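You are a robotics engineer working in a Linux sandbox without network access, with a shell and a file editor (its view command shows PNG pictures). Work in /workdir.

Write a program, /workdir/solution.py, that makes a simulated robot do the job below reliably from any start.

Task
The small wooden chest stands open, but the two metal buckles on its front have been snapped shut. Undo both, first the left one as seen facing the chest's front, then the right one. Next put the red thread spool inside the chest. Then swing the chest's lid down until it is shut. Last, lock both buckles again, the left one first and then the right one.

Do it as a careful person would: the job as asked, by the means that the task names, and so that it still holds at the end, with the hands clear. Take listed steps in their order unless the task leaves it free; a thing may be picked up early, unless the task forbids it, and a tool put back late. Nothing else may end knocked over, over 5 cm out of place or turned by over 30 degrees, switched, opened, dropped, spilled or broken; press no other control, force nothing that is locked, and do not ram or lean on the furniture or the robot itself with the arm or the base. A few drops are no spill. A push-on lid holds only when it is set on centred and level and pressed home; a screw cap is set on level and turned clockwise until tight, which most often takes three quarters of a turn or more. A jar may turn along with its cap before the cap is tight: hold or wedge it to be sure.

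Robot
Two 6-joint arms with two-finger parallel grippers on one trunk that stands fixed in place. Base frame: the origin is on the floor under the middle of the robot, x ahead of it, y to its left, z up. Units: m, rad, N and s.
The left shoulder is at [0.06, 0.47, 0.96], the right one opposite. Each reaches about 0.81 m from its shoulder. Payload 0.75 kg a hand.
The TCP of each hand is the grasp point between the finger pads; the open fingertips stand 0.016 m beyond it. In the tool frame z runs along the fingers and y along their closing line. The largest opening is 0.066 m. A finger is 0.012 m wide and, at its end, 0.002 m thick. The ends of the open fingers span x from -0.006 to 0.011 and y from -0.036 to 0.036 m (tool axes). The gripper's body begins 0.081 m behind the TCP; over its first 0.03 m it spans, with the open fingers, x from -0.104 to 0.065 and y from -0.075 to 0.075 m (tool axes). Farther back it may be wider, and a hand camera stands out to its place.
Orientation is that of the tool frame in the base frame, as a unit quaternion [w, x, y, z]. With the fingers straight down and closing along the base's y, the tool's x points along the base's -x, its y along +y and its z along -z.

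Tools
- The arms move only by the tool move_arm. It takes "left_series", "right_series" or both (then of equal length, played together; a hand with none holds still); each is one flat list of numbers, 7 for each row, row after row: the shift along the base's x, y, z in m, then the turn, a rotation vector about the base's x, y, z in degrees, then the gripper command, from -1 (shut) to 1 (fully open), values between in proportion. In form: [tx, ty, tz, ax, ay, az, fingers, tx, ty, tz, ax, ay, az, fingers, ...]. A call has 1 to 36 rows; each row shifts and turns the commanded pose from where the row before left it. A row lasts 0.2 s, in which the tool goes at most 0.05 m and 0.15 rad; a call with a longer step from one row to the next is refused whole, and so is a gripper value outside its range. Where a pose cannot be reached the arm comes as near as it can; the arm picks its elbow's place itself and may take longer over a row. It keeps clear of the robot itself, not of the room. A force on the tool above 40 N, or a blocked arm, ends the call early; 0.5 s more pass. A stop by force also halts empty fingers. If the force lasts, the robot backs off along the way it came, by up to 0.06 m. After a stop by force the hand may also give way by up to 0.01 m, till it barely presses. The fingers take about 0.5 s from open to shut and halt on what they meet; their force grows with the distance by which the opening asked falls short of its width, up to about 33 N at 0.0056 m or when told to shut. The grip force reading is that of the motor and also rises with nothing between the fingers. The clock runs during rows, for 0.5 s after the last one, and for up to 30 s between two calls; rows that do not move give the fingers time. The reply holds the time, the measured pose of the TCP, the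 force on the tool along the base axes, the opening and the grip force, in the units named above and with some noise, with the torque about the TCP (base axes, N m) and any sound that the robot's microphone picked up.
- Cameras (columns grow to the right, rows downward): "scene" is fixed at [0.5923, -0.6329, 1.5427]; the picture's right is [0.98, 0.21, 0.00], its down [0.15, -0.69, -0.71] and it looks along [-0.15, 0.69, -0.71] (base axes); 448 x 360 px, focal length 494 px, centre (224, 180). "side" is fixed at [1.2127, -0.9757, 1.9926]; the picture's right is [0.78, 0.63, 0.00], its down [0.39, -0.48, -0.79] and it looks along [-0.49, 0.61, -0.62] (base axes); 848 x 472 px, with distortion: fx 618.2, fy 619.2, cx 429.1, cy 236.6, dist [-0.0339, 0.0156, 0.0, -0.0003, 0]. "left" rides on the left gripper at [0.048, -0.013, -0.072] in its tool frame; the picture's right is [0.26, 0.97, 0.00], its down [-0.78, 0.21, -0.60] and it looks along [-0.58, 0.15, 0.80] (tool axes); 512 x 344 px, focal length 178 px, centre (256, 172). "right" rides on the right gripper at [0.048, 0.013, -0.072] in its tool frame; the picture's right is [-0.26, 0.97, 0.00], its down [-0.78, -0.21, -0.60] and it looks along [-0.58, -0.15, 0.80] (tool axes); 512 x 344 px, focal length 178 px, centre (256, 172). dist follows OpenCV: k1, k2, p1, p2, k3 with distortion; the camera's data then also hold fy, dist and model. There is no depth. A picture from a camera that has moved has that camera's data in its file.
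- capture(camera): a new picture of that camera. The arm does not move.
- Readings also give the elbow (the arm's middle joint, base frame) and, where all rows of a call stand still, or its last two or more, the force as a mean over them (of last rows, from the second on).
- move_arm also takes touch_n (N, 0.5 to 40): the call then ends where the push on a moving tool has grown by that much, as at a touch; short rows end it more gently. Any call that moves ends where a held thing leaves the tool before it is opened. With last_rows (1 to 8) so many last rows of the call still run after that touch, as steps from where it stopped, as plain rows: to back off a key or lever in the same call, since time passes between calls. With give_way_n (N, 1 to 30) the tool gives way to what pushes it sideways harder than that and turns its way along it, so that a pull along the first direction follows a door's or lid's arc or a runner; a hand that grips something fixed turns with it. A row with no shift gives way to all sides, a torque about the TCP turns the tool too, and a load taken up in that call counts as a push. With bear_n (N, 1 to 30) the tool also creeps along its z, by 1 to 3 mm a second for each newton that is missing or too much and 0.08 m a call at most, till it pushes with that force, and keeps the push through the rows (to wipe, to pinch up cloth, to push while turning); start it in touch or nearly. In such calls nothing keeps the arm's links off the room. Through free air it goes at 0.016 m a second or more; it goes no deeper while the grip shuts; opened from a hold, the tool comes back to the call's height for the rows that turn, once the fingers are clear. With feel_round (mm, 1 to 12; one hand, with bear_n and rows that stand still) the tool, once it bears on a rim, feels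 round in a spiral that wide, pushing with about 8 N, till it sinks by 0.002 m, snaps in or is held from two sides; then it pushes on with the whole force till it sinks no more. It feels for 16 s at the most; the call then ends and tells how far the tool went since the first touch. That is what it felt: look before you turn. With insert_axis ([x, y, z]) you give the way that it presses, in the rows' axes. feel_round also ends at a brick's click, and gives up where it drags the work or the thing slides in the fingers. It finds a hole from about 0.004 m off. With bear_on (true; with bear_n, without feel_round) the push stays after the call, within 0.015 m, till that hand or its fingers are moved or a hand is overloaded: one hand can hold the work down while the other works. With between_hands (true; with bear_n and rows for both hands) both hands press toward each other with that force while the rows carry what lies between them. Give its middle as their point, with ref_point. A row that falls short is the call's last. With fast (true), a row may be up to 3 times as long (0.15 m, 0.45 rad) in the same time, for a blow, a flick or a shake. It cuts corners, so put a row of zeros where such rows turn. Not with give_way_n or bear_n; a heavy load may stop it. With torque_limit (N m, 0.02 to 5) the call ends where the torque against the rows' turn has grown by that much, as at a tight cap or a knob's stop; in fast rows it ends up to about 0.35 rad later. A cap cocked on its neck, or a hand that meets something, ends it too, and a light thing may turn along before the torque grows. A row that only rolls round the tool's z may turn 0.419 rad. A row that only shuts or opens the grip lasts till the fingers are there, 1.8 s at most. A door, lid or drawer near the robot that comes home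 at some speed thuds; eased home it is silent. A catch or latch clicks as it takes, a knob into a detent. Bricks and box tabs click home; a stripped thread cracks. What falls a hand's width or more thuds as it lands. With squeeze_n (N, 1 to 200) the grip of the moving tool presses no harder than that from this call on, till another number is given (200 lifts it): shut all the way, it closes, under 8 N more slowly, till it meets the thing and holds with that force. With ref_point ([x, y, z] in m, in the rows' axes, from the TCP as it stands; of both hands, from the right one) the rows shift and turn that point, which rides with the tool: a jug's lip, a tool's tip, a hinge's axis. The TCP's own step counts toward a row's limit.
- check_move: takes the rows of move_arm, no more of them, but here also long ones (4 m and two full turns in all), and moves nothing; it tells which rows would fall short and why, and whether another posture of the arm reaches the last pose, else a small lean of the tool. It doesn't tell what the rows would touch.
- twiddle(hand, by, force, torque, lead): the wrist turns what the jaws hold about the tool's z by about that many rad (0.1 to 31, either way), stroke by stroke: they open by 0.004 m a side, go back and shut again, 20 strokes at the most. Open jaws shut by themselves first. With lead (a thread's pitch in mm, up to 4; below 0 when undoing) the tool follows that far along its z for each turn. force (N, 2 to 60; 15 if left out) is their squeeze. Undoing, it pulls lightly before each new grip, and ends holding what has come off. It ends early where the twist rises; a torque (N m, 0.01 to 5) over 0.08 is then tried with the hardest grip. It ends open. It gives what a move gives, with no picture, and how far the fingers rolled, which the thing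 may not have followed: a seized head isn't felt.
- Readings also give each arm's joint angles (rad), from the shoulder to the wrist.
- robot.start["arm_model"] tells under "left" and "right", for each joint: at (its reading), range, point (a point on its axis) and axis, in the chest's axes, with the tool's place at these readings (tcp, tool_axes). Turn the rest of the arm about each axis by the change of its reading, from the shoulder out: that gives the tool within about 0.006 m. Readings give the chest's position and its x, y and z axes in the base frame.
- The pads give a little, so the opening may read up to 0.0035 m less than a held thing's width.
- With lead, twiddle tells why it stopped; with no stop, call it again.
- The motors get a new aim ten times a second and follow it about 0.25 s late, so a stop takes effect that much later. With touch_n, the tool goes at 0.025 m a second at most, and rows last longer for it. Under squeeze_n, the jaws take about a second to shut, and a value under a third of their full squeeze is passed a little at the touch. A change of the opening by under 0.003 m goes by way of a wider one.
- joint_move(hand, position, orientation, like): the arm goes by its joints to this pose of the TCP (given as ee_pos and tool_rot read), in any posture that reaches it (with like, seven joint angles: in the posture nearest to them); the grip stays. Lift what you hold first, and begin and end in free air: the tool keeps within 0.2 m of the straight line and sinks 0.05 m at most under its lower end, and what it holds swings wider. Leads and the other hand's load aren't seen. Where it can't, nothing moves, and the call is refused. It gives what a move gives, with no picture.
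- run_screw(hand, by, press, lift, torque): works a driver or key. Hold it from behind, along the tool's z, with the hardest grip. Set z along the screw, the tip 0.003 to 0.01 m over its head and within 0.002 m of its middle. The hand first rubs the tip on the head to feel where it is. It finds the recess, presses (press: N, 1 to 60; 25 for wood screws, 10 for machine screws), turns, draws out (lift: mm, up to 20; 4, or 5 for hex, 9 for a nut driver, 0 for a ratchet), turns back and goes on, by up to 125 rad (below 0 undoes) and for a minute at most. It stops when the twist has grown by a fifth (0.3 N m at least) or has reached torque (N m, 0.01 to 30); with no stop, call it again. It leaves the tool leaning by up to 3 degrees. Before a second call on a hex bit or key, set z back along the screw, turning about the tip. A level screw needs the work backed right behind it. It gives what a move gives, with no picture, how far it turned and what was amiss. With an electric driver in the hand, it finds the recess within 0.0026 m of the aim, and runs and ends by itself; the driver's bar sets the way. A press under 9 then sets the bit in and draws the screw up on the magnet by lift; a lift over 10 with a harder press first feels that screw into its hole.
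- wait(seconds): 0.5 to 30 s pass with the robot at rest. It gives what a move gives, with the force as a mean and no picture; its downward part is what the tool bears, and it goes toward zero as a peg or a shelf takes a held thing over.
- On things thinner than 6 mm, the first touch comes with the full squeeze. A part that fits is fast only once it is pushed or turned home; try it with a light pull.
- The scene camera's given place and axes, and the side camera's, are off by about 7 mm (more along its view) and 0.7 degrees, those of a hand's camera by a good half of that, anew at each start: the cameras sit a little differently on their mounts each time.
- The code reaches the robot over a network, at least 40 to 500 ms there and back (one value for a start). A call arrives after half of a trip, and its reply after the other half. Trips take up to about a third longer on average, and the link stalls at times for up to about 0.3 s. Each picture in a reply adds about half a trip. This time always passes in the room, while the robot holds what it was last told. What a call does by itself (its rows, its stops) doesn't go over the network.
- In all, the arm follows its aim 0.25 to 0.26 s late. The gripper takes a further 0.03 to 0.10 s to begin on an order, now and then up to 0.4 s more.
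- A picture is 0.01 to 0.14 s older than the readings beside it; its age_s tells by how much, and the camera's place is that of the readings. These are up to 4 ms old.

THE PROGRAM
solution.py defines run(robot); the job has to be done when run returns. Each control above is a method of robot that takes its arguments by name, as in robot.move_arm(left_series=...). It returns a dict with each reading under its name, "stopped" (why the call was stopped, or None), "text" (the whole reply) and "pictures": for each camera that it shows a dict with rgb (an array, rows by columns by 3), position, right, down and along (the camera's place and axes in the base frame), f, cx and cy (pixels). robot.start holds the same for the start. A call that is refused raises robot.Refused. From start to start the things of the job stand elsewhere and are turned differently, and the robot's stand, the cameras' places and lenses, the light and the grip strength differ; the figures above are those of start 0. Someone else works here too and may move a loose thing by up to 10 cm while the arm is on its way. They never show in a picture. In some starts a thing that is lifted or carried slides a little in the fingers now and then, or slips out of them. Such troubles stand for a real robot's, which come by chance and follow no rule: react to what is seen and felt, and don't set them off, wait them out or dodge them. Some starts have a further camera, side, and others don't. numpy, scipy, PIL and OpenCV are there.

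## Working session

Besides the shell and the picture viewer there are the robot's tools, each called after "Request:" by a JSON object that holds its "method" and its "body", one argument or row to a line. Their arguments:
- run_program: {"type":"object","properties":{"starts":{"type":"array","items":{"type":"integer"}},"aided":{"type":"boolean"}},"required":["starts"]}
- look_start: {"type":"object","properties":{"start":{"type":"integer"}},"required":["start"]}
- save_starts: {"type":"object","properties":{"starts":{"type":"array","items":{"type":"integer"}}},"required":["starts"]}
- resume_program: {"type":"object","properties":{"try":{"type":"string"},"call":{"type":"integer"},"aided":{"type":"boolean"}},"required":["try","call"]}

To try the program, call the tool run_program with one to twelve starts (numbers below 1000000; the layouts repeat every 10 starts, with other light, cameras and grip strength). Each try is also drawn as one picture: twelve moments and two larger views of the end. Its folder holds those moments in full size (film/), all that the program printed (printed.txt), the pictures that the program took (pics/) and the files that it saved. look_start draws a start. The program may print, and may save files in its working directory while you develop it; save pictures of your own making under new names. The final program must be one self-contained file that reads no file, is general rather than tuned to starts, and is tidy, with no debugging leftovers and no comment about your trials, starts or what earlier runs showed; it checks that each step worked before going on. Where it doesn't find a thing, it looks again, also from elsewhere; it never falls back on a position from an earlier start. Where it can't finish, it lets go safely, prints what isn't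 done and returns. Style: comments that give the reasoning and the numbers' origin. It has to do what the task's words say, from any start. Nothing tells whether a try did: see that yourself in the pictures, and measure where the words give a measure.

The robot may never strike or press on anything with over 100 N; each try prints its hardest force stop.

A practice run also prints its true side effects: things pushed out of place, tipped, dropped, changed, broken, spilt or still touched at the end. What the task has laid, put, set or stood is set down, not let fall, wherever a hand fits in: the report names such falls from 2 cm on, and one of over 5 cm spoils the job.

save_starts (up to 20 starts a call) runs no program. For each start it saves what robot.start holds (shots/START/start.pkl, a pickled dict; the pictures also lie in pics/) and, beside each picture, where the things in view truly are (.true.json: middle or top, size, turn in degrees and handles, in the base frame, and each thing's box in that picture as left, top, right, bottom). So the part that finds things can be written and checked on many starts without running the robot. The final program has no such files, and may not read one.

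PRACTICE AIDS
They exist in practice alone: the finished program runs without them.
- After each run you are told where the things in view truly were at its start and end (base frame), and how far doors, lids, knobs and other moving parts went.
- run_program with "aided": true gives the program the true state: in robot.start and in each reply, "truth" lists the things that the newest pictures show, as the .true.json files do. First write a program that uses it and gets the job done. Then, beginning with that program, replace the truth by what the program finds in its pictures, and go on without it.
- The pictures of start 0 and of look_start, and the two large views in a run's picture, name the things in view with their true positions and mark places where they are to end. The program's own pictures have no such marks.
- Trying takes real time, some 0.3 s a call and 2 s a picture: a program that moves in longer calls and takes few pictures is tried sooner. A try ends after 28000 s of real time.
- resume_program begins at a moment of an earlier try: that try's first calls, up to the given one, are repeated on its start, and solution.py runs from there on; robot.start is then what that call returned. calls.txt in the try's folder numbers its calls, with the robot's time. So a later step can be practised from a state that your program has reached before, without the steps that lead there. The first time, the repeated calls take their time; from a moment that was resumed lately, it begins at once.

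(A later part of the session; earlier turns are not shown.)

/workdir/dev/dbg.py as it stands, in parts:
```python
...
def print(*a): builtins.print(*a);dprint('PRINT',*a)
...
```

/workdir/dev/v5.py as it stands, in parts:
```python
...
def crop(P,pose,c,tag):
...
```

Request:
{"method": "run_program", "body": {
  "starts": [4212,5323,6434,7545,8656,9767,10878,11989,13090,14101],
  "aided": false
}}

```text
start 4212: the program ran to its end; ended at 319 s after 190 calls; force stops 0; side effects: none; picture: runs/033_start4212/film.png
truly, at the start (base frame, m): left chest buckle middle [0.415, 0.063, 0.842], turned to 170.0 degrees (shut 170.0, open 0.0); right chest buckle middle [0.651, -0.172, 0.842], turned to 170.0 degrees (shut 170.0, open 0.0); thread spool middle [0.519, -0.078, 0.781], turned -67.0 degrees; wooden chest middle [0.598, 0.012, 0.833], turned -45.0 degrees; chest lid middle [0.683, 0.096, 0.992], turned to 95.0 degrees (shut 0.0, open 95.0); sponge middle [0.46, 0.544, 1.029]; water jug middle [0.346, 0.714, 1.085], turned 155.0 degrees; left lid strap middle [0.552, 0.194, 1.039], turned to 88.0 degrees (shut 0.0, open -100.0); top right pine drawer middle [0.525, 0.592, 0.872], slid to 0.0 (shut 0.0, open 0.3); spray bottle trigger middle [0.582, 0.8, 1.238], turned to -0.0 degrees (shut 0.0, open 20.0)
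truly, at the end (base frame, m): left chest buckle middle [0.417, 0.065, 0.842], turned to 170.0 degrees (shut 170.0, open 0.0); right chest buckle middle [0.654, -0.17, 0.842], turned to 169.9 degrees (shut 170.0, open 0.0); thread spool middle [0.638, -0.069, 0.893], turned -76.0 degrees; wooden chest middle [0.601, 0.014, 0.833], turned -45.0 degrees; chest lid middle [0.602, 0.014, 0.932], turned to -0.0 degrees (shut 0.0, open 95.0); right lid strap middle [0.656, -0.167, 0.861], turned to 0.5 degrees (shut 0.0, open -100.0); sponge middle [0.46, 0.544, 1.029]; water jug middle [0.346, 0.714, 1.085], turned 155.0 degrees; notions box lid middle [0.678, -0.061, 0.863], turned -45.0 degrees; right chest handle middle [0.729, -0.149, 0.829], turned to -50.0 degrees (shut -50.0, open 78.0); notions box middle [0.583, 0.032, 0.793], turned -45.0 degrees; left lid strap middle [0.419, 0.067, 0.861], turned to 0.5 degrees (shut 0.0, open -100.0); top right pine drawer middle [0.525, 0.592, 0.872], slid to 0.0 (shut 0.0, open 0.3)
truly, parts that move: left chest buckle turns from 170 (shut) to 0 (open) degrees: 170 at the start, -0 to 170 on the way, 170 at the end; right chest buckle turns from 170 (shut) to 0 (open) degrees: 170 at the start, -0 to 170 on the way, 169.9 at the end; chest lid turns from 0 (shut) to 95 (open) degrees: 95 at the start, -0 to 95 on the way, -0 at the end; left lid strap turns from 0 (shut) to -100 (open) degrees: 88 at the start, -23.1 to 89.4 on the way, 0.5 at the end; top right pine drawer slides from 0 (shut) to 300 (open) mm: 0 at the start, 0 to 0 on the way, 0 at the end; spray bottle trigger turns from 0 (shut) to 20 (open) degrees: -0 at the start, -0 to -0 on the way, -0 at the end; left chest handle turns from -50 (shut) to 78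 (open) degrees: -0.2 at the start, -1.9 to -0.2 on the way, -1.9 at the end; right chest handle turns from -50 (shut) to 78 (open) degrees: -50 at the start, -50 to -50 on the way, -50 at the end
The job is done.

start 5323: the program ran to its end; ended at 269 s after 186 calls; force stops 0; side effects: none; picture: runs/033_start5323/film.png
truly, at the start (base frame, m): left chest buckle middle [0.347, 0.129, 0.842], turned to 170.0 degrees (shut 170.0, open 0.0); right chest buckle middle [0.588, -0.101, 0.842], turned to 170.0 degrees (shut 170.0, open 0.0); thread spool middle [0.373, -0.012, 0.781], turned -82.0 degrees; wooden chest middle [0.532, 0.081, 0.833], turned -44.0 degrees; chest lid middle [0.615, 0.167, 0.992], turned to 95.0 degrees (shut 0.0, open 95.0); left lid strap middle [0.482, 0.263, 1.039], turned to 88.0 degrees (shut 0.0, open -100.0); left chest handle middle [0.355, 0.215, 0.845], turned to -0.2 degrees (shut -50.0, open 78.0)
truly, at the end (base frame, m): left chest buckle middle [0.349, 0.13, 0.842], turned to 170.0 degrees (shut 170.0, open 0.0); right chest buckle middle [0.589, -0.1, 0.842], turned to 169.9 degrees (shut 170.0, open 0.0); thread spool middle [0.573, -0.001, 0.893], turned -73.0 degrees; wooden chest middle [0.533, 0.082, 0.833], turned -44.0 degrees; chest lid middle [0.534, 0.083, 0.932], turned to -0.0 degrees (shut 0.0, open 95.0); right lid strap middle [0.591, -0.098, 0.861], turned to 0.6 degrees (shut 0.0, open -100.0); sponge middle [0.389, 0.615, 1.029]; notions box lid middle [0.611, 0.009, 0.863], turned -44.0 degrees; right chest handle middle [0.664, -0.078, 0.829], turned to -50.0 degrees (shut -50.0, open 78.0); water jug middle [0.276, 0.785, 1.085], turned 155.0 degrees; notions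 box middle [0.515, 0.1, 0.793], turned -44.0 degrees; left lid strap middle [0.351, 0.132, 0.861], turned to 0.5 degrees (shut 0.0, open -100.0); top right pine drawer middle [0.454, 0.663, 0.872], slid to 0.0 (shut 0.0, open 0.3); left chest handle middle [0.356, 0.216, 0.844], turned to -1.9 degrees (shut -50.0, open 78.0)
truly, parts that move: left chest buckle turns from 170 (shut) to 0 (open) degrees: 170 at the start, -0 to 170 on the way, 170 at the end; right chest buckle turns from 170 (shut) to 0 (open) degrees: 170 at the start, -0 to 170 on the way, 169.9 at the end; chest lid turns from 0 (shut) to 95 (open) degrees: 95 at the start, -0 to 95 on the way, -0 at the end; left lid strap turns from 0 (shut) to -100 (open) degrees: 88 at the start, -54.9 to 89.4 on the way, 0.5 at the end; left chest handle turns from -50 (shut) to 78 (open) degrees: -0.2 at the start, -1.9 to -0.2 on the way, -1.9 at the end; top right pine drawer slides from 0 (shut) to 300 (open) mm: 0 at the start, 0 to 0 on the way, 0 at the end; right chest handle turns from -50 (shut) to 78 (open) degrees: -50 at the start, -50 to -50 on the way, -50 at the end; right lid strap turns from 0 (shut) to -100 (open) degrees: 88 at the start, -32.7 to 89.3 on the way, 0.6 at the end
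The job is done.

start 6434: the program ran to its end; ended at 346 s after 188 calls; force stops 0; side effects: none; picture: runs/033_start6434/film.png
truly, at the start (base frame, m): left chest buckle middle [0.417, 0.059, 0.842], turned to 170.0 degrees (shut 170.0, open 0.0); right chest buckle middle [0.652, -0.177, 0.842], turned to 170.0 degrees (shut 170.0, open 0.0); thread spool middle [0.472, -0.042, 0.781], turned 163.0 degrees; wooden chest middle [0.601, 0.007, 0.833], turned -45.0 degrees; chest lid middle [0.685, 0.091, 0.992], turned to 95.0 degrees (shut 0.0, open 95.0); left lid strap middle [0.555, 0.19, 1.039], turned to 88.0 degrees (shut 0.0, open -100.0); left chest handle middle [0.426, 0.145, 0.845], turned to -0.2 degrees (shut -50.0, open 78.0)
truly, at the end (base frame, m): left chest buckle middle [0.417, 0.058, 0.842], turned to 170.0 degrees (shut 170.0, open 0.0); right chest buckle middle [0.653, -0.177, 0.842], turned to 169.9 degrees (shut 170.0, open 0.0); thread spool middle [0.639, -0.077, 0.893], turned -177.0 degrees; wooden chest middle [0.601, 0.006, 0.833], turned -45.0 degrees; chest lid middle [0.601, 0.007, 0.932], turned to -0.0 degrees (shut 0.0, open 95.0); right lid strap middle [0.655, -0.175, 0.861], turned to 0.5 degrees (shut 0.0, open -100.0); notions box lid middle [0.677, -0.069, 0.863], turned -45.0 degrees; sponge middle [0.495, 0.58, 1.029]; right chest handle middle [0.728, -0.157, 0.829], turned to -50.0 degrees (shut -50.0, open 78.0); water jug middle [0.382, 0.75, 1.085], turned 155.0 degrees; notions box middle [0.583, 0.025, 0.793], turned -45.0 degrees; left lid strap middle [0.419, 0.06, 0.861], turned to 0.6 degrees (shut 0.0, open -100.0); top right pine drawer middle [0.56, 0.628,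 0.872], slid to 0.0 (shut 0.0, open 0.3)
truly, parts that move: left chest buckle turns from 170 (shut) to 0 (open) degrees: 170 at the start, 2.9 to 170 on the way, 170 at the end; right chest buckle turns from 170 (shut) to 0 (open) degrees: 170 at the start, 2 to 170 on the way, 169.9 at the end; chest lid turns from 0 (shut) to 95 (open) degrees: 95 at the start, -0 to 95 on the way, -0 at the end; left lid strap turns from 0 (shut) to -100 (open) degrees: 88 at the start, -26.4 to 89.1 on the way, 0.6 at the end; left chest handle turns from -50 (shut) to 78 (open) degrees: -0.2 at the start, -2.2 to -0.2 on the way, -2.2 at the end; top right pine drawer slides from 0 (shut) to 300 (open) mm: 0 at the start, 0 to 0 on the way, 0 at the end; right chest handle turns from -50 (shut) to 78 (open) degrees: -50 at the start, -50 to -50 on the way, -50 at the end; right lid strap turns from 0 (shut) to -100 (open) degrees: 88 at the start, -20.8 to 89 on the way, 0.5 at the end
The job is done.

start 7545: the program ran to its end; ended at 305 s after 187 calls; force stops 0; side effects: none; picture: runs/033_start7545/film.png
truly, at the start (base frame, m): left chest buckle middle [0.382, 0.023, 0.842], turned to 170.0 degrees (shut 170.0, open 0.0); right chest buckle middle [0.617, -0.212, 0.842], turned to 170.0 degrees (shut 170.0, open 0.0); thread spool middle [0.385, -0.032, 0.781], turned -76.0 degrees; wooden chest middle [0.565, -0.029, 0.833], turned -45.0 degrees; chest lid middle [0.65, 0.056, 0.992], turned to 95.0 degrees (shut 0.0, open 95.0); sponge middle [0.46, 0.544, 1.029]; water jug middle [0.346, 0.714, 1.085], turned 155.0 degrees; top right pine drawer middle [0.525, 0.592, 0.872], slid to 0.0 (shut 0.0, open 0.3); left lid strap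 middle [0.52, 0.154, 1.039], turned to 88.0 degrees (shut 0.0, open -100.0); spray bottle trigger middle [0.582, 0.8, 1.238], turned to -0.0 degrees (shut 0.0, open 20.0)
truly, at the end (base frame, m): left chest buckle middle [0.383, 0.023, 0.842], turned to 170.0 degrees (shut 170.0, open 0.0); right chest buckle middle [0.618, -0.212, 0.842], turned to 170.0 degrees (shut 170.0, open 0.0); thread spool middle [0.603, -0.114, 0.893], turned -67.0 degrees; wooden chest middle [0.566, -0.029, 0.833], turned -45.0 degrees; chest lid middle [0.567, -0.028, 0.932], turned to -0.0 degrees (shut 0.0, open 95.0); right lid strap middle [0.62, -0.21, 0.861], turned to 0.5 degrees (shut 0.0, open -100.0); sponge middle [0.46, 0.544, 1.029]; notions box lid middle [0.643, -0.104, 0.863], turned -45.0 degrees; water jug middle [0.346, 0.714, 1.085], turned 155.0 degrees; right chest handle middle [0.693, -0.192, 0.829], turned to -50.0 degrees (shut -50.0, open 78.0); notions box middle [0.549, -0.01, 0.793], turned -45.0 degrees; left lid strap middle [0.385, 0.025, 0.861], turned to 0.5 degrees (shut 0.0, open -100.0); top right pine drawer middle [0.525, 0.592, 0.872], slid to 0.0 (shut 0.0, open 0.3)
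truly, parts that move: left chest buckle turns from 170 (shut) to 0 (open) degrees: 170 at the start, 4.3 to 170 on the way, 170 at the end; right chest buckle turns from 170 (shut) to 0 (open) degrees: 170 at the start, 5.5 to 170 on the way, 170 at the end; chest lid turns from 0 (shut) to 95 (open) degrees: 95 at the start, -0 to 95 on the way, -0 at the end; top right pine drawer slides from 0 (shut) to 300 (open) mm: 0 at the start, 0 to 0 on the way, 0 at the end; left lid strap turns from 0 (shut) to -100 (open) degrees: 88 at the start, -25.4 to 88.5 on the way, 0.5 at the end; spray bottle trigger turns from 0 (shut) to 20 (open) degrees: -0 at the start, -0 to -0 on the way, -0 at the end; left chest handle turns from -50 (shut) to 78 (open) degrees: -0.2 at the start, -1.8 to -0.2 on the way, -1.8 at the end; right chest handle turns from -50 (shut) to 78 (open) degrees: -50 at the start, -50 to -50 on the way, -50 at the end
The job is done.

start 8656: the program ran to its end; ended at 265 s after 187 calls; force stops 0; side effects: none; picture: runs/033_start8656/film.png
truly, at the start (base frame, m): left chest buckle middle [0.382, 0.023, 0.842], turned to 170.0 degrees (shut 170.0, open 0.0); right chest buckle middle [0.617, -0.212, 0.842], turned to 170.0 degrees (shut 170.0, open 0.0); thread spool middle [0.518, -0.155, 0.781], turned 87.0 degrees; wooden chest middle [0.565, -0.029, 0.833], turned -45.0 degrees; chest lid middle [0.65, 0.056, 0.992], turned to 95.0 degrees (shut 0.0, open 95.0); sponge middle [0.46, 0.544, 1.029]; water jug middle [0.346, 0.714, 1.085], turned 155.0 degrees; top right pine drawer middle [0.525, 0.592, 0.872], slid to 0.0 (shut 0.0, open 0.3); left lid strap middle [0.52, 0.154, 1.039], turned to 88.0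 degrees (shut 0.0, open -100.0); kettle switch middle [0.227, 0.881, 1.051], turned to 0.0 degrees (shut 0.0, open 14.0); spray bottle trigger middle [0.582, 0.8, 1.238], turned to -0.0 degrees (shut 0.0, open 20.0); spray bottle middle [0.615, 0.785, 1.148], turned -25.0 degrees
truly, at the end (base frame, m): left chest buckle middle [0.384, 0.025, 0.842], turned to 170.0 degrees (shut 170.0, open 0.0); right chest buckle middle [0.618, -0.212, 0.842], turned to 170.0 degrees (shut 170.0, open 0.0); thread spool middle [0.606, -0.11, 0.893], turned 77.0 degrees; wooden chest middle [0.568, -0.028, 0.833], turned -45.0 degrees; chest lid middle [0.568, -0.027, 0.932], turned to -0.0 degrees (shut 0.0, open 95.0); right lid strap middle [0.62, -0.21, 0.861], turned to 0.6 degrees (shut 0.0, open -100.0); sponge middle [0.46, 0.544, 1.029]; water jug middle [0.346, 0.714, 1.085], turned 155.0 degrees; notions box lid middle [0.643, -0.104, 0.863], turned -45.0 degrees; right chest handle middle [0.694, -0.192, 0.829], turned to -50.0 degrees (shut -50.0, open 78.0); notions box middle [0.55, -0.009, 0.793], turned -45.0 degrees; left lid strap middle [0.387, 0.027, 0.861], turned to 0.6 degrees (shut 0.0, open -100.0); top right pine drawer middle [0.525, 0.592, 0.872], slid to 0.0 (shut 0.0, open 0.3)
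truly, parts that move: left chest buckle turns from 170 (shut) to 0 (open) degrees: 170 at the start, 1.5 to 170 on the way, 170 at the end; right chest buckle turns from 170 (shut) to 0 (open) degrees: 170 at the start, -0 to 170 on the way, 170 at the end; chest lid turns from 0 (shut) to 95 (open) degrees: 95 at the start, -0 to 95 on the way, -0 at the end; top right pine drawer slides from 0 (shut) to 300 (open) mm: 0 at the start, 0 to 0 on the way, 0 at the end; left lid strap turns from 0 (shut) to -100 (open) degrees: 88 at the start, -26.2 to 88.4 on the way, 0.6 at the end; kettle switch turns from 0 (shut) to 14 (open) degrees: 0 at the start, 0 to 0 on the way, 0 at the end; spray bottle trigger turns from 0 (shut) to 20 (open) degrees: -0 at the start, -0 to -0 on the way, -0 at the end; left chest handle turns from -50 (shut) to 78 (open) degrees: -0.2 at the start, -1.8 to -0.2 on the way, -1.8 at the end
The job is done.

start 9767: the program ran to its end; ended at 304 s after 189 calls; force stops 0; side effects: none; picture: runs/033_start9767/film.png
truly, at the start (base frame, m): left chest buckle middle [0.382, 0.023, 0.842], turned to 170.0 degrees (shut 170.0, open 0.0); right chest buckle middle [0.617, -0.212, 0.842], turned to 170.0 degrees (shut 170.0, open 0.0); thread spool middle [0.552, -0.205, 0.781], turned 58.0 degrees; wooden chest middle [0.565, -0.029, 0.833], turned -45.0 degrees; chest lid middle [0.65, 0.056, 0.992], turned to 95.0 degrees (shut 0.0, open 95.0); sponge middle [0.46, 0.544, 1.029]; water jug middle [0.346, 0.714, 1.085], turned 155.0 degrees; top right pine drawer middle [0.525, 0.592, 0.872], slid to 0.0 (shut 0.0, open 0.3); left lid strap middle [0.52, 0.154, 1.039], turned to 88.0 degrees (shut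 0.0, open -100.0); kettle switch middle [0.227, 0.881, 1.051], turned to 0.0 degrees (shut 0.0, open 14.0); spray bottle middle [0.615, 0.785, 1.148], turned -25.0 degrees
truly, at the end (base frame, m): left chest buckle middle [0.383, 0.025, 0.842], turned to 170.0 degrees (shut 170.0, open 0.0); right chest buckle middle [0.617, -0.212, 0.842], turned to 169.9 degrees (shut 170.0, open 0.0); thread spool middle [0.604, -0.112, 0.893], turned 57.0 degrees; wooden chest middle [0.566, -0.028, 0.833], turned -45.0 degrees; chest lid middle [0.566, -0.027, 0.932], turned to -0.0 degrees (shut 0.0, open 95.0); right lid strap middle [0.618, -0.21, 0.861], turned to -0.3 degrees (shut 0.0, open -100.0); sponge middle [0.46, 0.544, 1.029]; water jug middle [0.346, 0.714, 1.085], turned 155.0 degrees; notions box lid middle [0.642, -0.103, 0.863], turned -45.0 degrees; right chest handle middle [0.692, -0.192, 0.829], turned to -50.0 degrees (shut -50.0, open 78.0); notions box middle [0.548, -0.009, 0.793], turned -45.0 degrees; left lid strap middle [0.385, 0.027, 0.861], turned to 0.5 degrees (shut 0.0, open -100.0); top right pine drawer middle [0.525, 0.592, 0.872], slid to 0.0 (shut 0.0, open 0.3); kettle switch middle [0.227, 0.881, 1.051], turned to 0.0 degrees (shut 0.0, open 14.0)
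truly, parts that move: left chest buckle turns from 170 (shut) to 0 (open) degrees: 170 at the start, 0 to 170 on the way, 170 at the end; right chest buckle turns from 170 (shut) to 0 (open) degrees: 170 at the start, -0 to 170 on the way, 169.9 at the end; chest lid turns from 0 (shut) to 95 (open) degrees: 95 at the start, -0 to 95 on the way, -0 at the end; top right pine drawer slides from 0 (shut) to 300 (open) mm: 0 at the start, 0 to 0 on the way, 0 at the end; left lid strap turns from 0 (shut) to -100 (open) degrees: 88 at the start, -66.5 to 88.4 on the way, 0.5 at the end; kettle switch turns from 0 (shut) to 14 (open) degrees: 0 at the start, 0 to 0 on the way, 0 at the end; left chest handle turns from -50 (shut) to 78 (open) degrees: -0.2 at the start, -2 to -0.2 on the way, -2 at the end; right chest handle turns from -50 (shut) to 78 (open) degrees: -50 at the start, -50 to -50 on the way, -50 at the end
The job is done.

start 10878: the program ran to its end; ended at 327 s after 186 calls; force stops 0; side effects: none; picture: runs/033_start10878/film.png
truly, at the start (base frame, m): left chest buckle middle [0.311, 0.094, 0.842], turned to 170.0 degrees (shut 170.0, open 0.0); right chest buckle middle [0.546, -0.142, 0.842], turned to 170.0 degrees (shut 170.0, open 0.0); thread spool middle [0.38, -0.025, 0.781], turned -173.0 degrees; wooden chest middle [0.495, 0.042, 0.833], turned -45.0 degrees; chest lid middle [0.579, 0.127, 0.992], turned to 95.0 degrees (shut 0.0, open 95.0); sponge middle [0.389, 0.615, 1.029]; left lid strap middle [0.449, 0.225, 1.039], turned to 88.0 degrees (shut 0.0, open -100.0); water jug middle [0.276, 0.785, 1.085], turned 155.0 degrees; top right pine drawer middle [0.454, 0.663, 0.872], slid to 0.0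 (shut 0.0, open 0.3); left chest handle middle [0.32, 0.18, 0.845], turned to -0.2 degrees (shut -50.0, open 78.0)
truly, at the end (base frame, m): left chest buckle middle [0.312, 0.095, 0.842], turned to 170.0 degrees (shut 170.0, open 0.0); right chest buckle middle [0.547, -0.142, 0.842], turned to 169.9 degrees (shut 170.0, open 0.0); thread spool middle [0.533, -0.041, 0.893], turned -163.0 degrees; wooden chest middle [0.495, 0.042, 0.833], turned -45.0 degrees; chest lid middle [0.496, 0.043, 0.932], turned to -0.0 degrees (shut 0.0, open 95.0); right lid strap middle [0.549, -0.14, 0.861], turned to 0.6 degrees (shut 0.0, open -100.0); sponge middle [0.389, 0.615, 1.029]; notions box lid middle [0.571, -0.033, 0.863], turned -45.0 degrees; right chest handle middle [0.622, -0.122, 0.829], turned to -50.0 degrees (shut -50.0, open 78.0); water jug middle [0.276, 0.785, 1.085], turned 155.0 degrees; notions box middle [0.478, 0.061, 0.793], turned -45.0 degrees; left lid strap middle [0.314, 0.097, 0.861], turned to 0.6 degrees (shut 0.0, open -100.0); top right pine drawer middle [0.454, 0.663, 0.872], slid to 0.0 (shut 0.0, open 0.3); left chest handle middle [0.322, 0.181, 0.844], turned to -2.1 degrees (shut -50.0, open 78.0)
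truly, parts that move: left chest buckle turns from 170 (shut) to 0 (open) degrees: 170 at the start, -0 to 170 on the way, 170 at the end; right chest buckle turns from 170 (shut) to 0 (open) degrees: 170 at the start, -0 to 170 on the way, 169.9 at the end; chest lid turns from 0 (shut) to 95 (open) degrees: 95 at the start, -0 to 95 on the way, -0 at the end; left lid strap turns from 0 (shut) to -100 (open) degrees: 88 at the start, -17.8 to 88.5 on the way, 0.6 at the end; top right pine drawer slides from 0 (shut) to 300 (open) mm: 0 at the start, 0 to 0 on the way, 0 at the end; left chest handle turns from -50 (shut) to 78 (open) degrees: -0.2 at the start, -2.1 to -0.2 on the way, -2.1 at the end; right chest handle turns from -50 (shut) to 78 (open) degrees: -50 at the start, -50 to -50 on the way, -50 at the end; right lid strap turns from 0 (shut) to -100 (open) degrees: 88 at the start, -39.1 to 88.6 on the way, 0.6 at the end
The job is done.

start 11989: the program ran to its end; ended at 283 s after 191 calls; force stops 0; side effects: none; picture: runs/033_start11989/film.png
truly, at the start (base frame, m): left chest buckle middle [0.382, 0.023, 0.842], turned to 170.0 degrees (shut 170.0, open 0.0); right chest buckle middle [0.617, -0.212, 0.842], turned to 170.0 degrees (shut 170.0, open 0.0); thread spool middle [0.419, -0.071, 0.781], turned 122.0 degrees; wooden chest middle [0.565, -0.029, 0.833], turned -45.0 degrees; chest lid middle [0.65, 0.056, 0.992], turned to 95.0 degrees (shut 0.0, open 95.0); sponge middle [0.46, 0.544, 1.029]; water jug middle [0.346, 0.714, 1.085], turned 155.0 degrees; top right pine drawer middle [0.525, 0.592, 0.872], slid to 0.0 (shut 0.0, open 0.3); left lid strap middle [0.52, 0.154, 1.039], turned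 to 88.0 degrees (shut 0.0, open -100.0); kettle switch middle [0.227, 0.881, 1.051], turned to 0.0 degrees (shut 0.0, open 14.0); spray bottle trigger middle [0.582, 0.8, 1.238], turned to -0.0 degrees (shut 0.0, open 20.0); spray bottle middle [0.615, 0.785, 1.148], turned -25.0 degrees
truly, at the end (base frame, m): left chest buckle middle [0.384, 0.026, 0.842], turned to 170.0 degrees (shut 170.0, open 0.0); right chest buckle middle [0.617, -0.211, 0.842], turned to 169.9 degrees (shut 170.0, open 0.0); thread spool middle [0.605, -0.109, 0.893], turned 129.0 degrees; wooden chest middle [0.567, -0.027, 0.833], turned -46.0 degrees; chest lid middle [0.567, -0.027, 0.932], turned to -0.0 degrees (shut 0.0, open 95.0); right lid strap middle [0.619, -0.209, 0.861], turned to 0.6 degrees (shut 0.0, open -100.0); sponge middle [0.46, 0.544, 1.029]; notions box lid middle [0.642, -0.103, 0.863], turned -46.0 degrees; water jug middle [0.346, 0.714, 1.085], turned 155.0 degrees; right chest handle middle [0.692, -0.192, 0.829], turned to -50.0 degrees (shut -50.0, open 78.0); notions box middle [0.549, -0.009, 0.793], turned -46.0 degrees; left lid strap middle [0.386, 0.028, 0.861], turned to 0.5 degrees (shut 0.0, open -100.0); top right pine drawer middle [0.525, 0.592, 0.872], slid to 0.0 (shut 0.0, open 0.3)
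truly, parts that move: left chest buckle turns from 170 (shut) to 0 (open) degrees: 170 at the start, -0 to 170 on the way, 170 at the end; right chest buckle turns from 170 (shut) to 0 (open) degrees: 170 at the start, 0.1 to 170 on the way, 169.9 at the end; chest lid turns from 0 (shut) to 95 (open) degrees: 95 at the start, -0 to 95 on the way, -0 at the end; top right pine drawer slides from 0 (shut) to 300 (open) mm: 0 at the start, 0 to 0 on the way, 0 at the end; left lid strap turns from 0 (shut) to -100 (open) degrees: 88 at the start, -46.3 to 88.8 on the way, 0.5 at the end; kettle switch turns from 0 (shut) to 14 (open) degrees: 0 at the start, 0 to 0 on the way, 0 at the end; spray bottle trigger turns from 0 (shut) to 20 (open) degrees: -0 at the start, -0 to -0 on the way, -0 at the end; left chest handle turns from -50 (shut) to 78 (open) degrees: -0.2 at the start, -2 to -0.2 on the way, -2 at the end
The job is done.

start 13090: the program ran to its end; ended at 288 s after 207 calls; force stops 0; side effects: none; picture: runs/033_start13090/film.png
truly, at the start (base frame, m): left chest buckle middle [0.382, 0.023, 0.842], turned to 170.0 degrees (shut 170.0, open 0.0); right chest buckle middle [0.617, -0.212, 0.842], turned to 170.0 degrees (shut 170.0, open 0.0); thread spool middle [0.439, -0.073, 0.781], turned -19.0 degrees; wooden chest middle [0.565, -0.029, 0.833], turned -45.0 degrees; chest lid middle [0.65, 0.056, 0.992], turned to 95.0 degrees (shut 0.0, open 95.0); sponge middle [0.46, 0.544, 1.029]; water jug middle [0.346, 0.714, 1.085], turned 155.0 degrees; top right pine drawer middle [0.525, 0.592, 0.872], slid to 0.0 (shut 0.0, open 0.3); left lid strap middle [0.52, 0.154, 1.039], turned to 88.0 degrees (shut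 0.0, open -100.0); spray bottle trigger middle [0.582, 0.8, 1.238], turned to -0.0 degrees (shut 0.0, open 20.0)
truly, at the end (base frame, m): left chest buckle middle [0.382, 0.023, 0.842], turned to 170.0 degrees (shut 170.0, open 0.0); right chest buckle middle [0.617, -0.213, 0.842], turned to 169.9 degrees (shut 170.0, open 0.0); thread spool middle [0.609, -0.116, 0.893], turned -13.0 degrees; wooden chest middle [0.565, -0.029, 0.833], turned -45.0 degrees; chest lid middle [0.566, -0.029, 0.932], turned to -0.0 degrees (shut 0.0, open 95.0); right lid strap middle [0.619, -0.211, 0.861], turned to 0.6 degrees (shut 0.0, open -100.0); sponge middle [0.46, 0.544, 1.029]; notions box lid middle [0.642, -0.105, 0.863], turned -45.0 degrees; water jug middle [0.346, 0.714, 1.085], turned 155.0 degrees; right chest handle middle [0.692, -0.193, 0.829], turned to -50.0 degrees (shut -50.0, open 78.0); notions box middle [0.548, -0.011, 0.793], turned -45.0 degrees; left lid strap middle [0.384, 0.025, 0.861], turned to 0.5 degrees (shut 0.0, open -100.0); top right pine drawer middle [0.525, 0.592, 0.872], slid to 0.0 (shut 0.0, open 0.3)
truly, parts that move: left chest buckle turns from 170 (shut) to 0 (open) degrees: 170 at the start, -0 to 170 on the way, 170 at the end; right chest buckle turns from 170 (shut) to 0 (open) degrees: 170 at the start, -0 to 170 on the way, 169.9 at the end; chest lid turns from 0 (shut) to 95 (open) degrees: 95 at the start, -0 to 95 on the way, -0 at the end; top right pine drawer slides from 0 (shut) to 300 (open) mm: 0 at the start, 0 to 0 on the way, 0 at the end; left lid strap turns from 0 (shut) to -100 (open) degrees: 88 at the start, -36.6 to 89.1 on the way, 0.5 at the end; spray bottle trigger turns from 0 (shut) to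 20 (open) degrees: -0 at the start, -0 to -0 on the way, -0 at the end; left chest handle turns from -50 (shut) to 78 (open) degrees: -0.2 at the start, -1.8 to -0.2 on the way, -1.8 at the end; right chest handle turns from -50 (shut) to 78 (open) degrees: -50 at the start, -50 to -50 on the way, -50 at the end
The job is done.

start 14101: the program ran to its end; ended at 274 s after 187 calls; force stops 0; side effects: none; picture: runs/033_start14101/film.png
truly, at the start (base frame, m): left chest buckle middle [0.417, 0.059, 0.842], turned to 170.0 degrees (shut 170.0, open 0.0); right chest buckle middle [0.653, -0.177, 0.842], turned to 170.0 degrees (shut 170.0, open 0.0); thread spool middle [0.537, -0.121, 0.781], turned -174.0 degrees; wooden chest middle [0.601, 0.007, 0.833], turned -45.0 degrees; chest lid middle [0.685, 0.092, 0.992], turned to 95.0 degrees (shut 0.0, open 95.0); sponge middle [0.495, 0.58, 1.029]; water jug middle [0.382, 0.75, 1.085], turned 155.0 degrees; left lid strap middle [0.555, 0.19, 1.039], turned to 88.0 degrees (shut 0.0, open -100.0); top right pine drawer middle [0.56, 0.628, 0.872], slid to 0.0 (shut 0.0, open 0.3)
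truly, at the end (base frame, m): left chest buckle middle [0.42, 0.061, 0.842], turned to 170.0 degrees (shut 170.0, open 0.0); right chest buckle middle [0.654, -0.175, 0.842], turned to 169.9 degrees (shut 170.0, open 0.0); thread spool middle [0.643, -0.074, 0.893], turned 176.0 degrees; wooden chest middle [0.603, 0.009, 0.833], turned -45.0 degrees; chest lid middle [0.604, 0.009, 0.932], turned to -0.0 degrees (shut 0.0, open 95.0); right lid strap middle [0.656, -0.173, 0.861], turned to 0.6 degrees (shut 0.0, open -100.0); notions box lid middle [0.679, -0.067, 0.863], turned -45.0 degrees; right chest handle middle [0.729, -0.155, 0.829], turned to -50.0 degrees (shut -50.0, open 78.0); sponge middle [0.495, 0.58, 1.029]; water jug middle [0.382, 0.75, 1.085], turned 155.0 degrees; notions box middle [0.585, 0.027, 0.793], turned -45.0 degrees; left lid strap middle [0.422, 0.063, 0.861], turned to 0.5 degrees (shut 0.0, open -100.0); top right pine drawer middle [0.56, 0.628, 0.872], slid to 0.0 (shut 0.0, open 0.3)
truly, parts that move: left chest buckle turns from 170 (shut) to 0 (open) degrees: 170 at the start, -0 to 170 on the way, 170 at the end; right chest buckle turns from 170 (shut) to 0 (open) degrees: 170 at the start, -0 to 170 on the way, 169.9 at the end; chest lid turns from 0 (shut) to 95 (open) degrees: 95 at the start, -0 to 95 on the way, -0 at the end; left lid strap turns from 0 (shut) to -100 (open) degrees: 88 at the start, -39.4 to 88.8 on the way, 0.5 at the end; top right pine drawer slides from 0 (shut) to 300 (open) mm: 0 at the start, 0 to 0 on the way, 0 at the end; left chest handle turns from -50 (shut) to 78 (open) degrees: -0.2 at the start, -1.8 to -0.2 on the way, -1.8 at the end; right chest handle turns from -50 (shut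) to 78 (open) degrees: -50 at the start, -50 to -50 on the way, -50 at the end; right lid strap turns from 0 (shut) to -100 (open) degrees: 88 at the start, -35.3 to 88.8 on the way, 0.6 at the end
The job is done.
```

```bash
cd /workdir/runs && python3 - <<'E'
import glob,os,re
from PIL import Image, ImageDraw
dirs=sorted(glob.glob('026_*'))+sorted(glob.glob('033_*'))
for d in dirs:
    L=[l.split() for l in open(d+'/calls.txt')]
    s=''.join({'move_arm':'m','capture':'c','joint_move':'J'}.get(l[3],'?') for l in L)
    a=s.index('JcJmc'); b=s.index('Jmcc',a+5)
    print(d, 'pics before lid',s[:a].count('c'),'lid',s[a:b].count('c'),'after',s[b:].count('c'),'stops after strokes',len(re.findall('m{6,}Jcmc',s)))
print(''.join({'move_arm':'m','capture':'c','joint_move':'J'}.get(l.split()[3],'?') for l in open('033_start13090/calls.txt')))
dirs=sorted(glob.glob('033_*'))
W=Image.new('RGB',(5*256,2*230))
for i,d in enumerate(dirs):
    p=sorted(glob.glob(d+'/pics/*_right.png'))[-1]
    im=Image.open(p).convert('RGB').crop((130,0,386,230))
    ImageDraw.Draw(im).text((3,3),d[9:],fill='yellow')
    W.paste(im,(i%5*256,i//5*230))
W.save('/workdir/dev/final_buckles.png')
E
cd /workdir; md5sum solution.py runs/033_start4212/solution.py
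```

```text
026_start100 pics before lid 26 lid 5 after 22 stops after strokes 0
026_start101 pics before lid 26 lid 5 after 22 stops after strokes 0
026_start102 pics before lid 30 lid 5 after 26 stops after strokes 2
026_start103 pics before lid 28 lid 5 after 25 stops after strokes 1
026_start104 pics before lid 26 lid 5 after 22 stops after strokes 0
026_start105 pics before lid 26 lid 7 after 22 stops after strokes 0
026_start106 pics before lid 26 lid 5 after 22 stops after strokes 0
026_start107 pics before lid 26 lid 5 after 22 stops after strokes 0
026_start108 pics before lid 26 lid 5 after 22 stops after strokes 0
026_start109 pics before lid 29 lid 5 after 22 stops after strokes 0
026_start110 pics before lid 26 lid 5 after 22 stops after strokes 0
026_start111 pics before lid 26 lid 5 after 26 stops after strokes 1
033_start10878 pics before lid 26 lid 5 after 22 stops after strokes 0
033_start11989 pics before lid 27 lid 5 after 22 stops after strokes 0
033_start13090 pics before lid 26 lid 5 after 26 stops after strokes 1
033_start14101 pics before lid 26 lid 5 after 22 stops after strokes 0
033_start4212 pics before lid 26 lid 5 after 22 stops after strokes 0
033_start5323 pics before lid 27 lid 5 after 22 stops after strokes 0
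033_start6434 pics before lid 26 lid 5 after 22 stops after strokes 0
033_start7545 pics before lid 26 lid 5 after 22 stops after strokes 0
033_start8656 pics before lid 26 lid 5 after 22 stops after strokes 0
033_start9767 pics before lid 26 lid 5 after 22 stops after strokes 0
JcJcmcmcmcmcmmmmmmcmcmcmmmmmcmcmmcmcmcmcmmmmmmcmcmcmmmmmcmcmmcmmcmmmmcmmmmmcmccJcJmcmmmmmmccmcmmmmmmmmmmmmmmmmmmJmccmcmcmcmcmmmmmcmmmmmmmJcmcmcmmmmmcmmmmmmcmcmcmmmmmcmcmmcmcmcmcmmmmmmcmmmmmmcmcmcmmmmmcmcmmmJ
bd4bb19d79cf8ecc6c9e030aa1e45dd4  solution.py
bd4bb19d79cf8ecc6c9e030aa1e45dd4  runs/033_start4212/solution.py
```

View /workdir/dev/final_buckles.png

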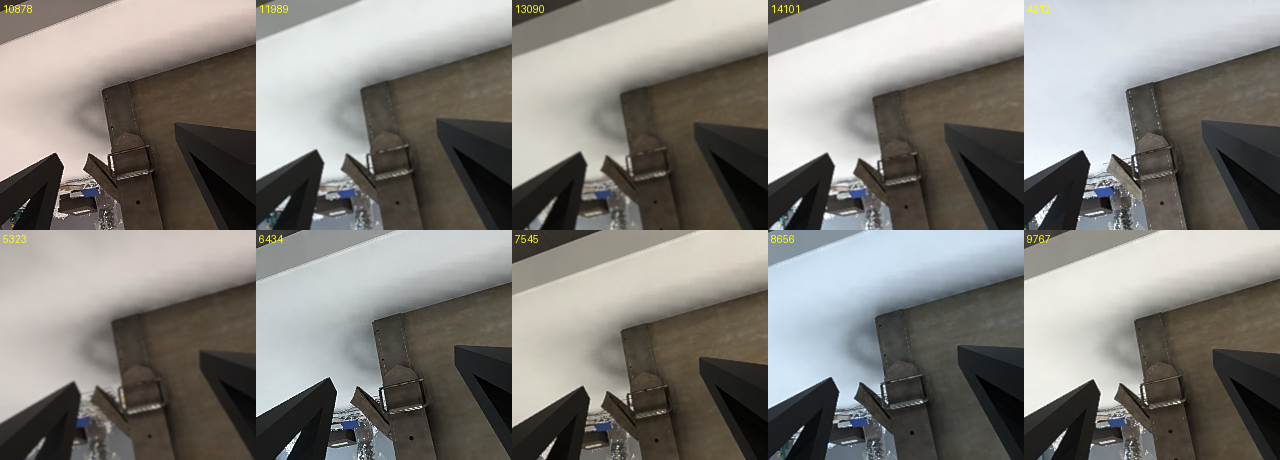

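View /workdir/runs/033_start13090/film.png

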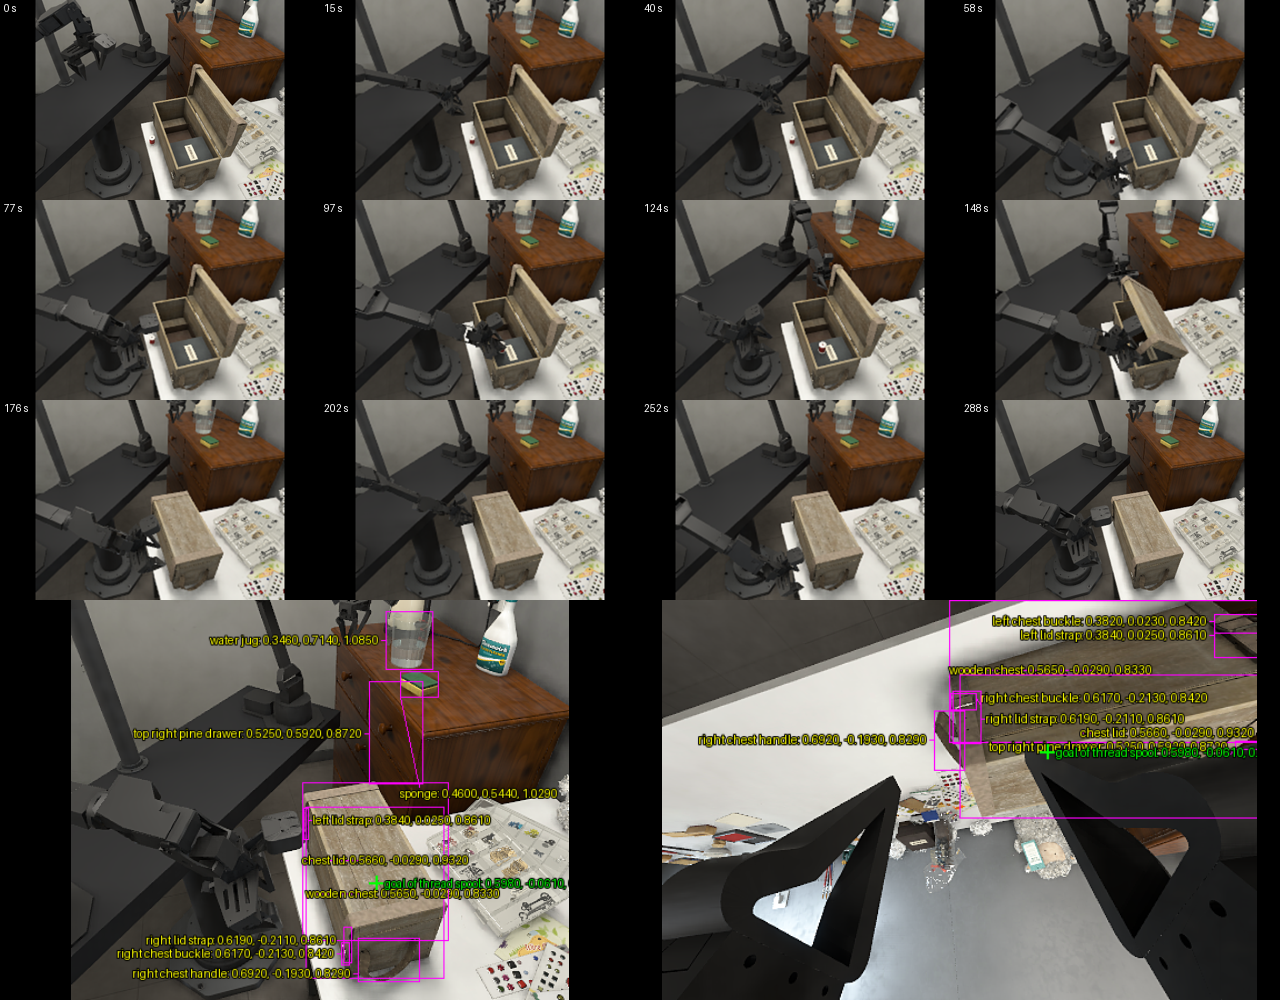

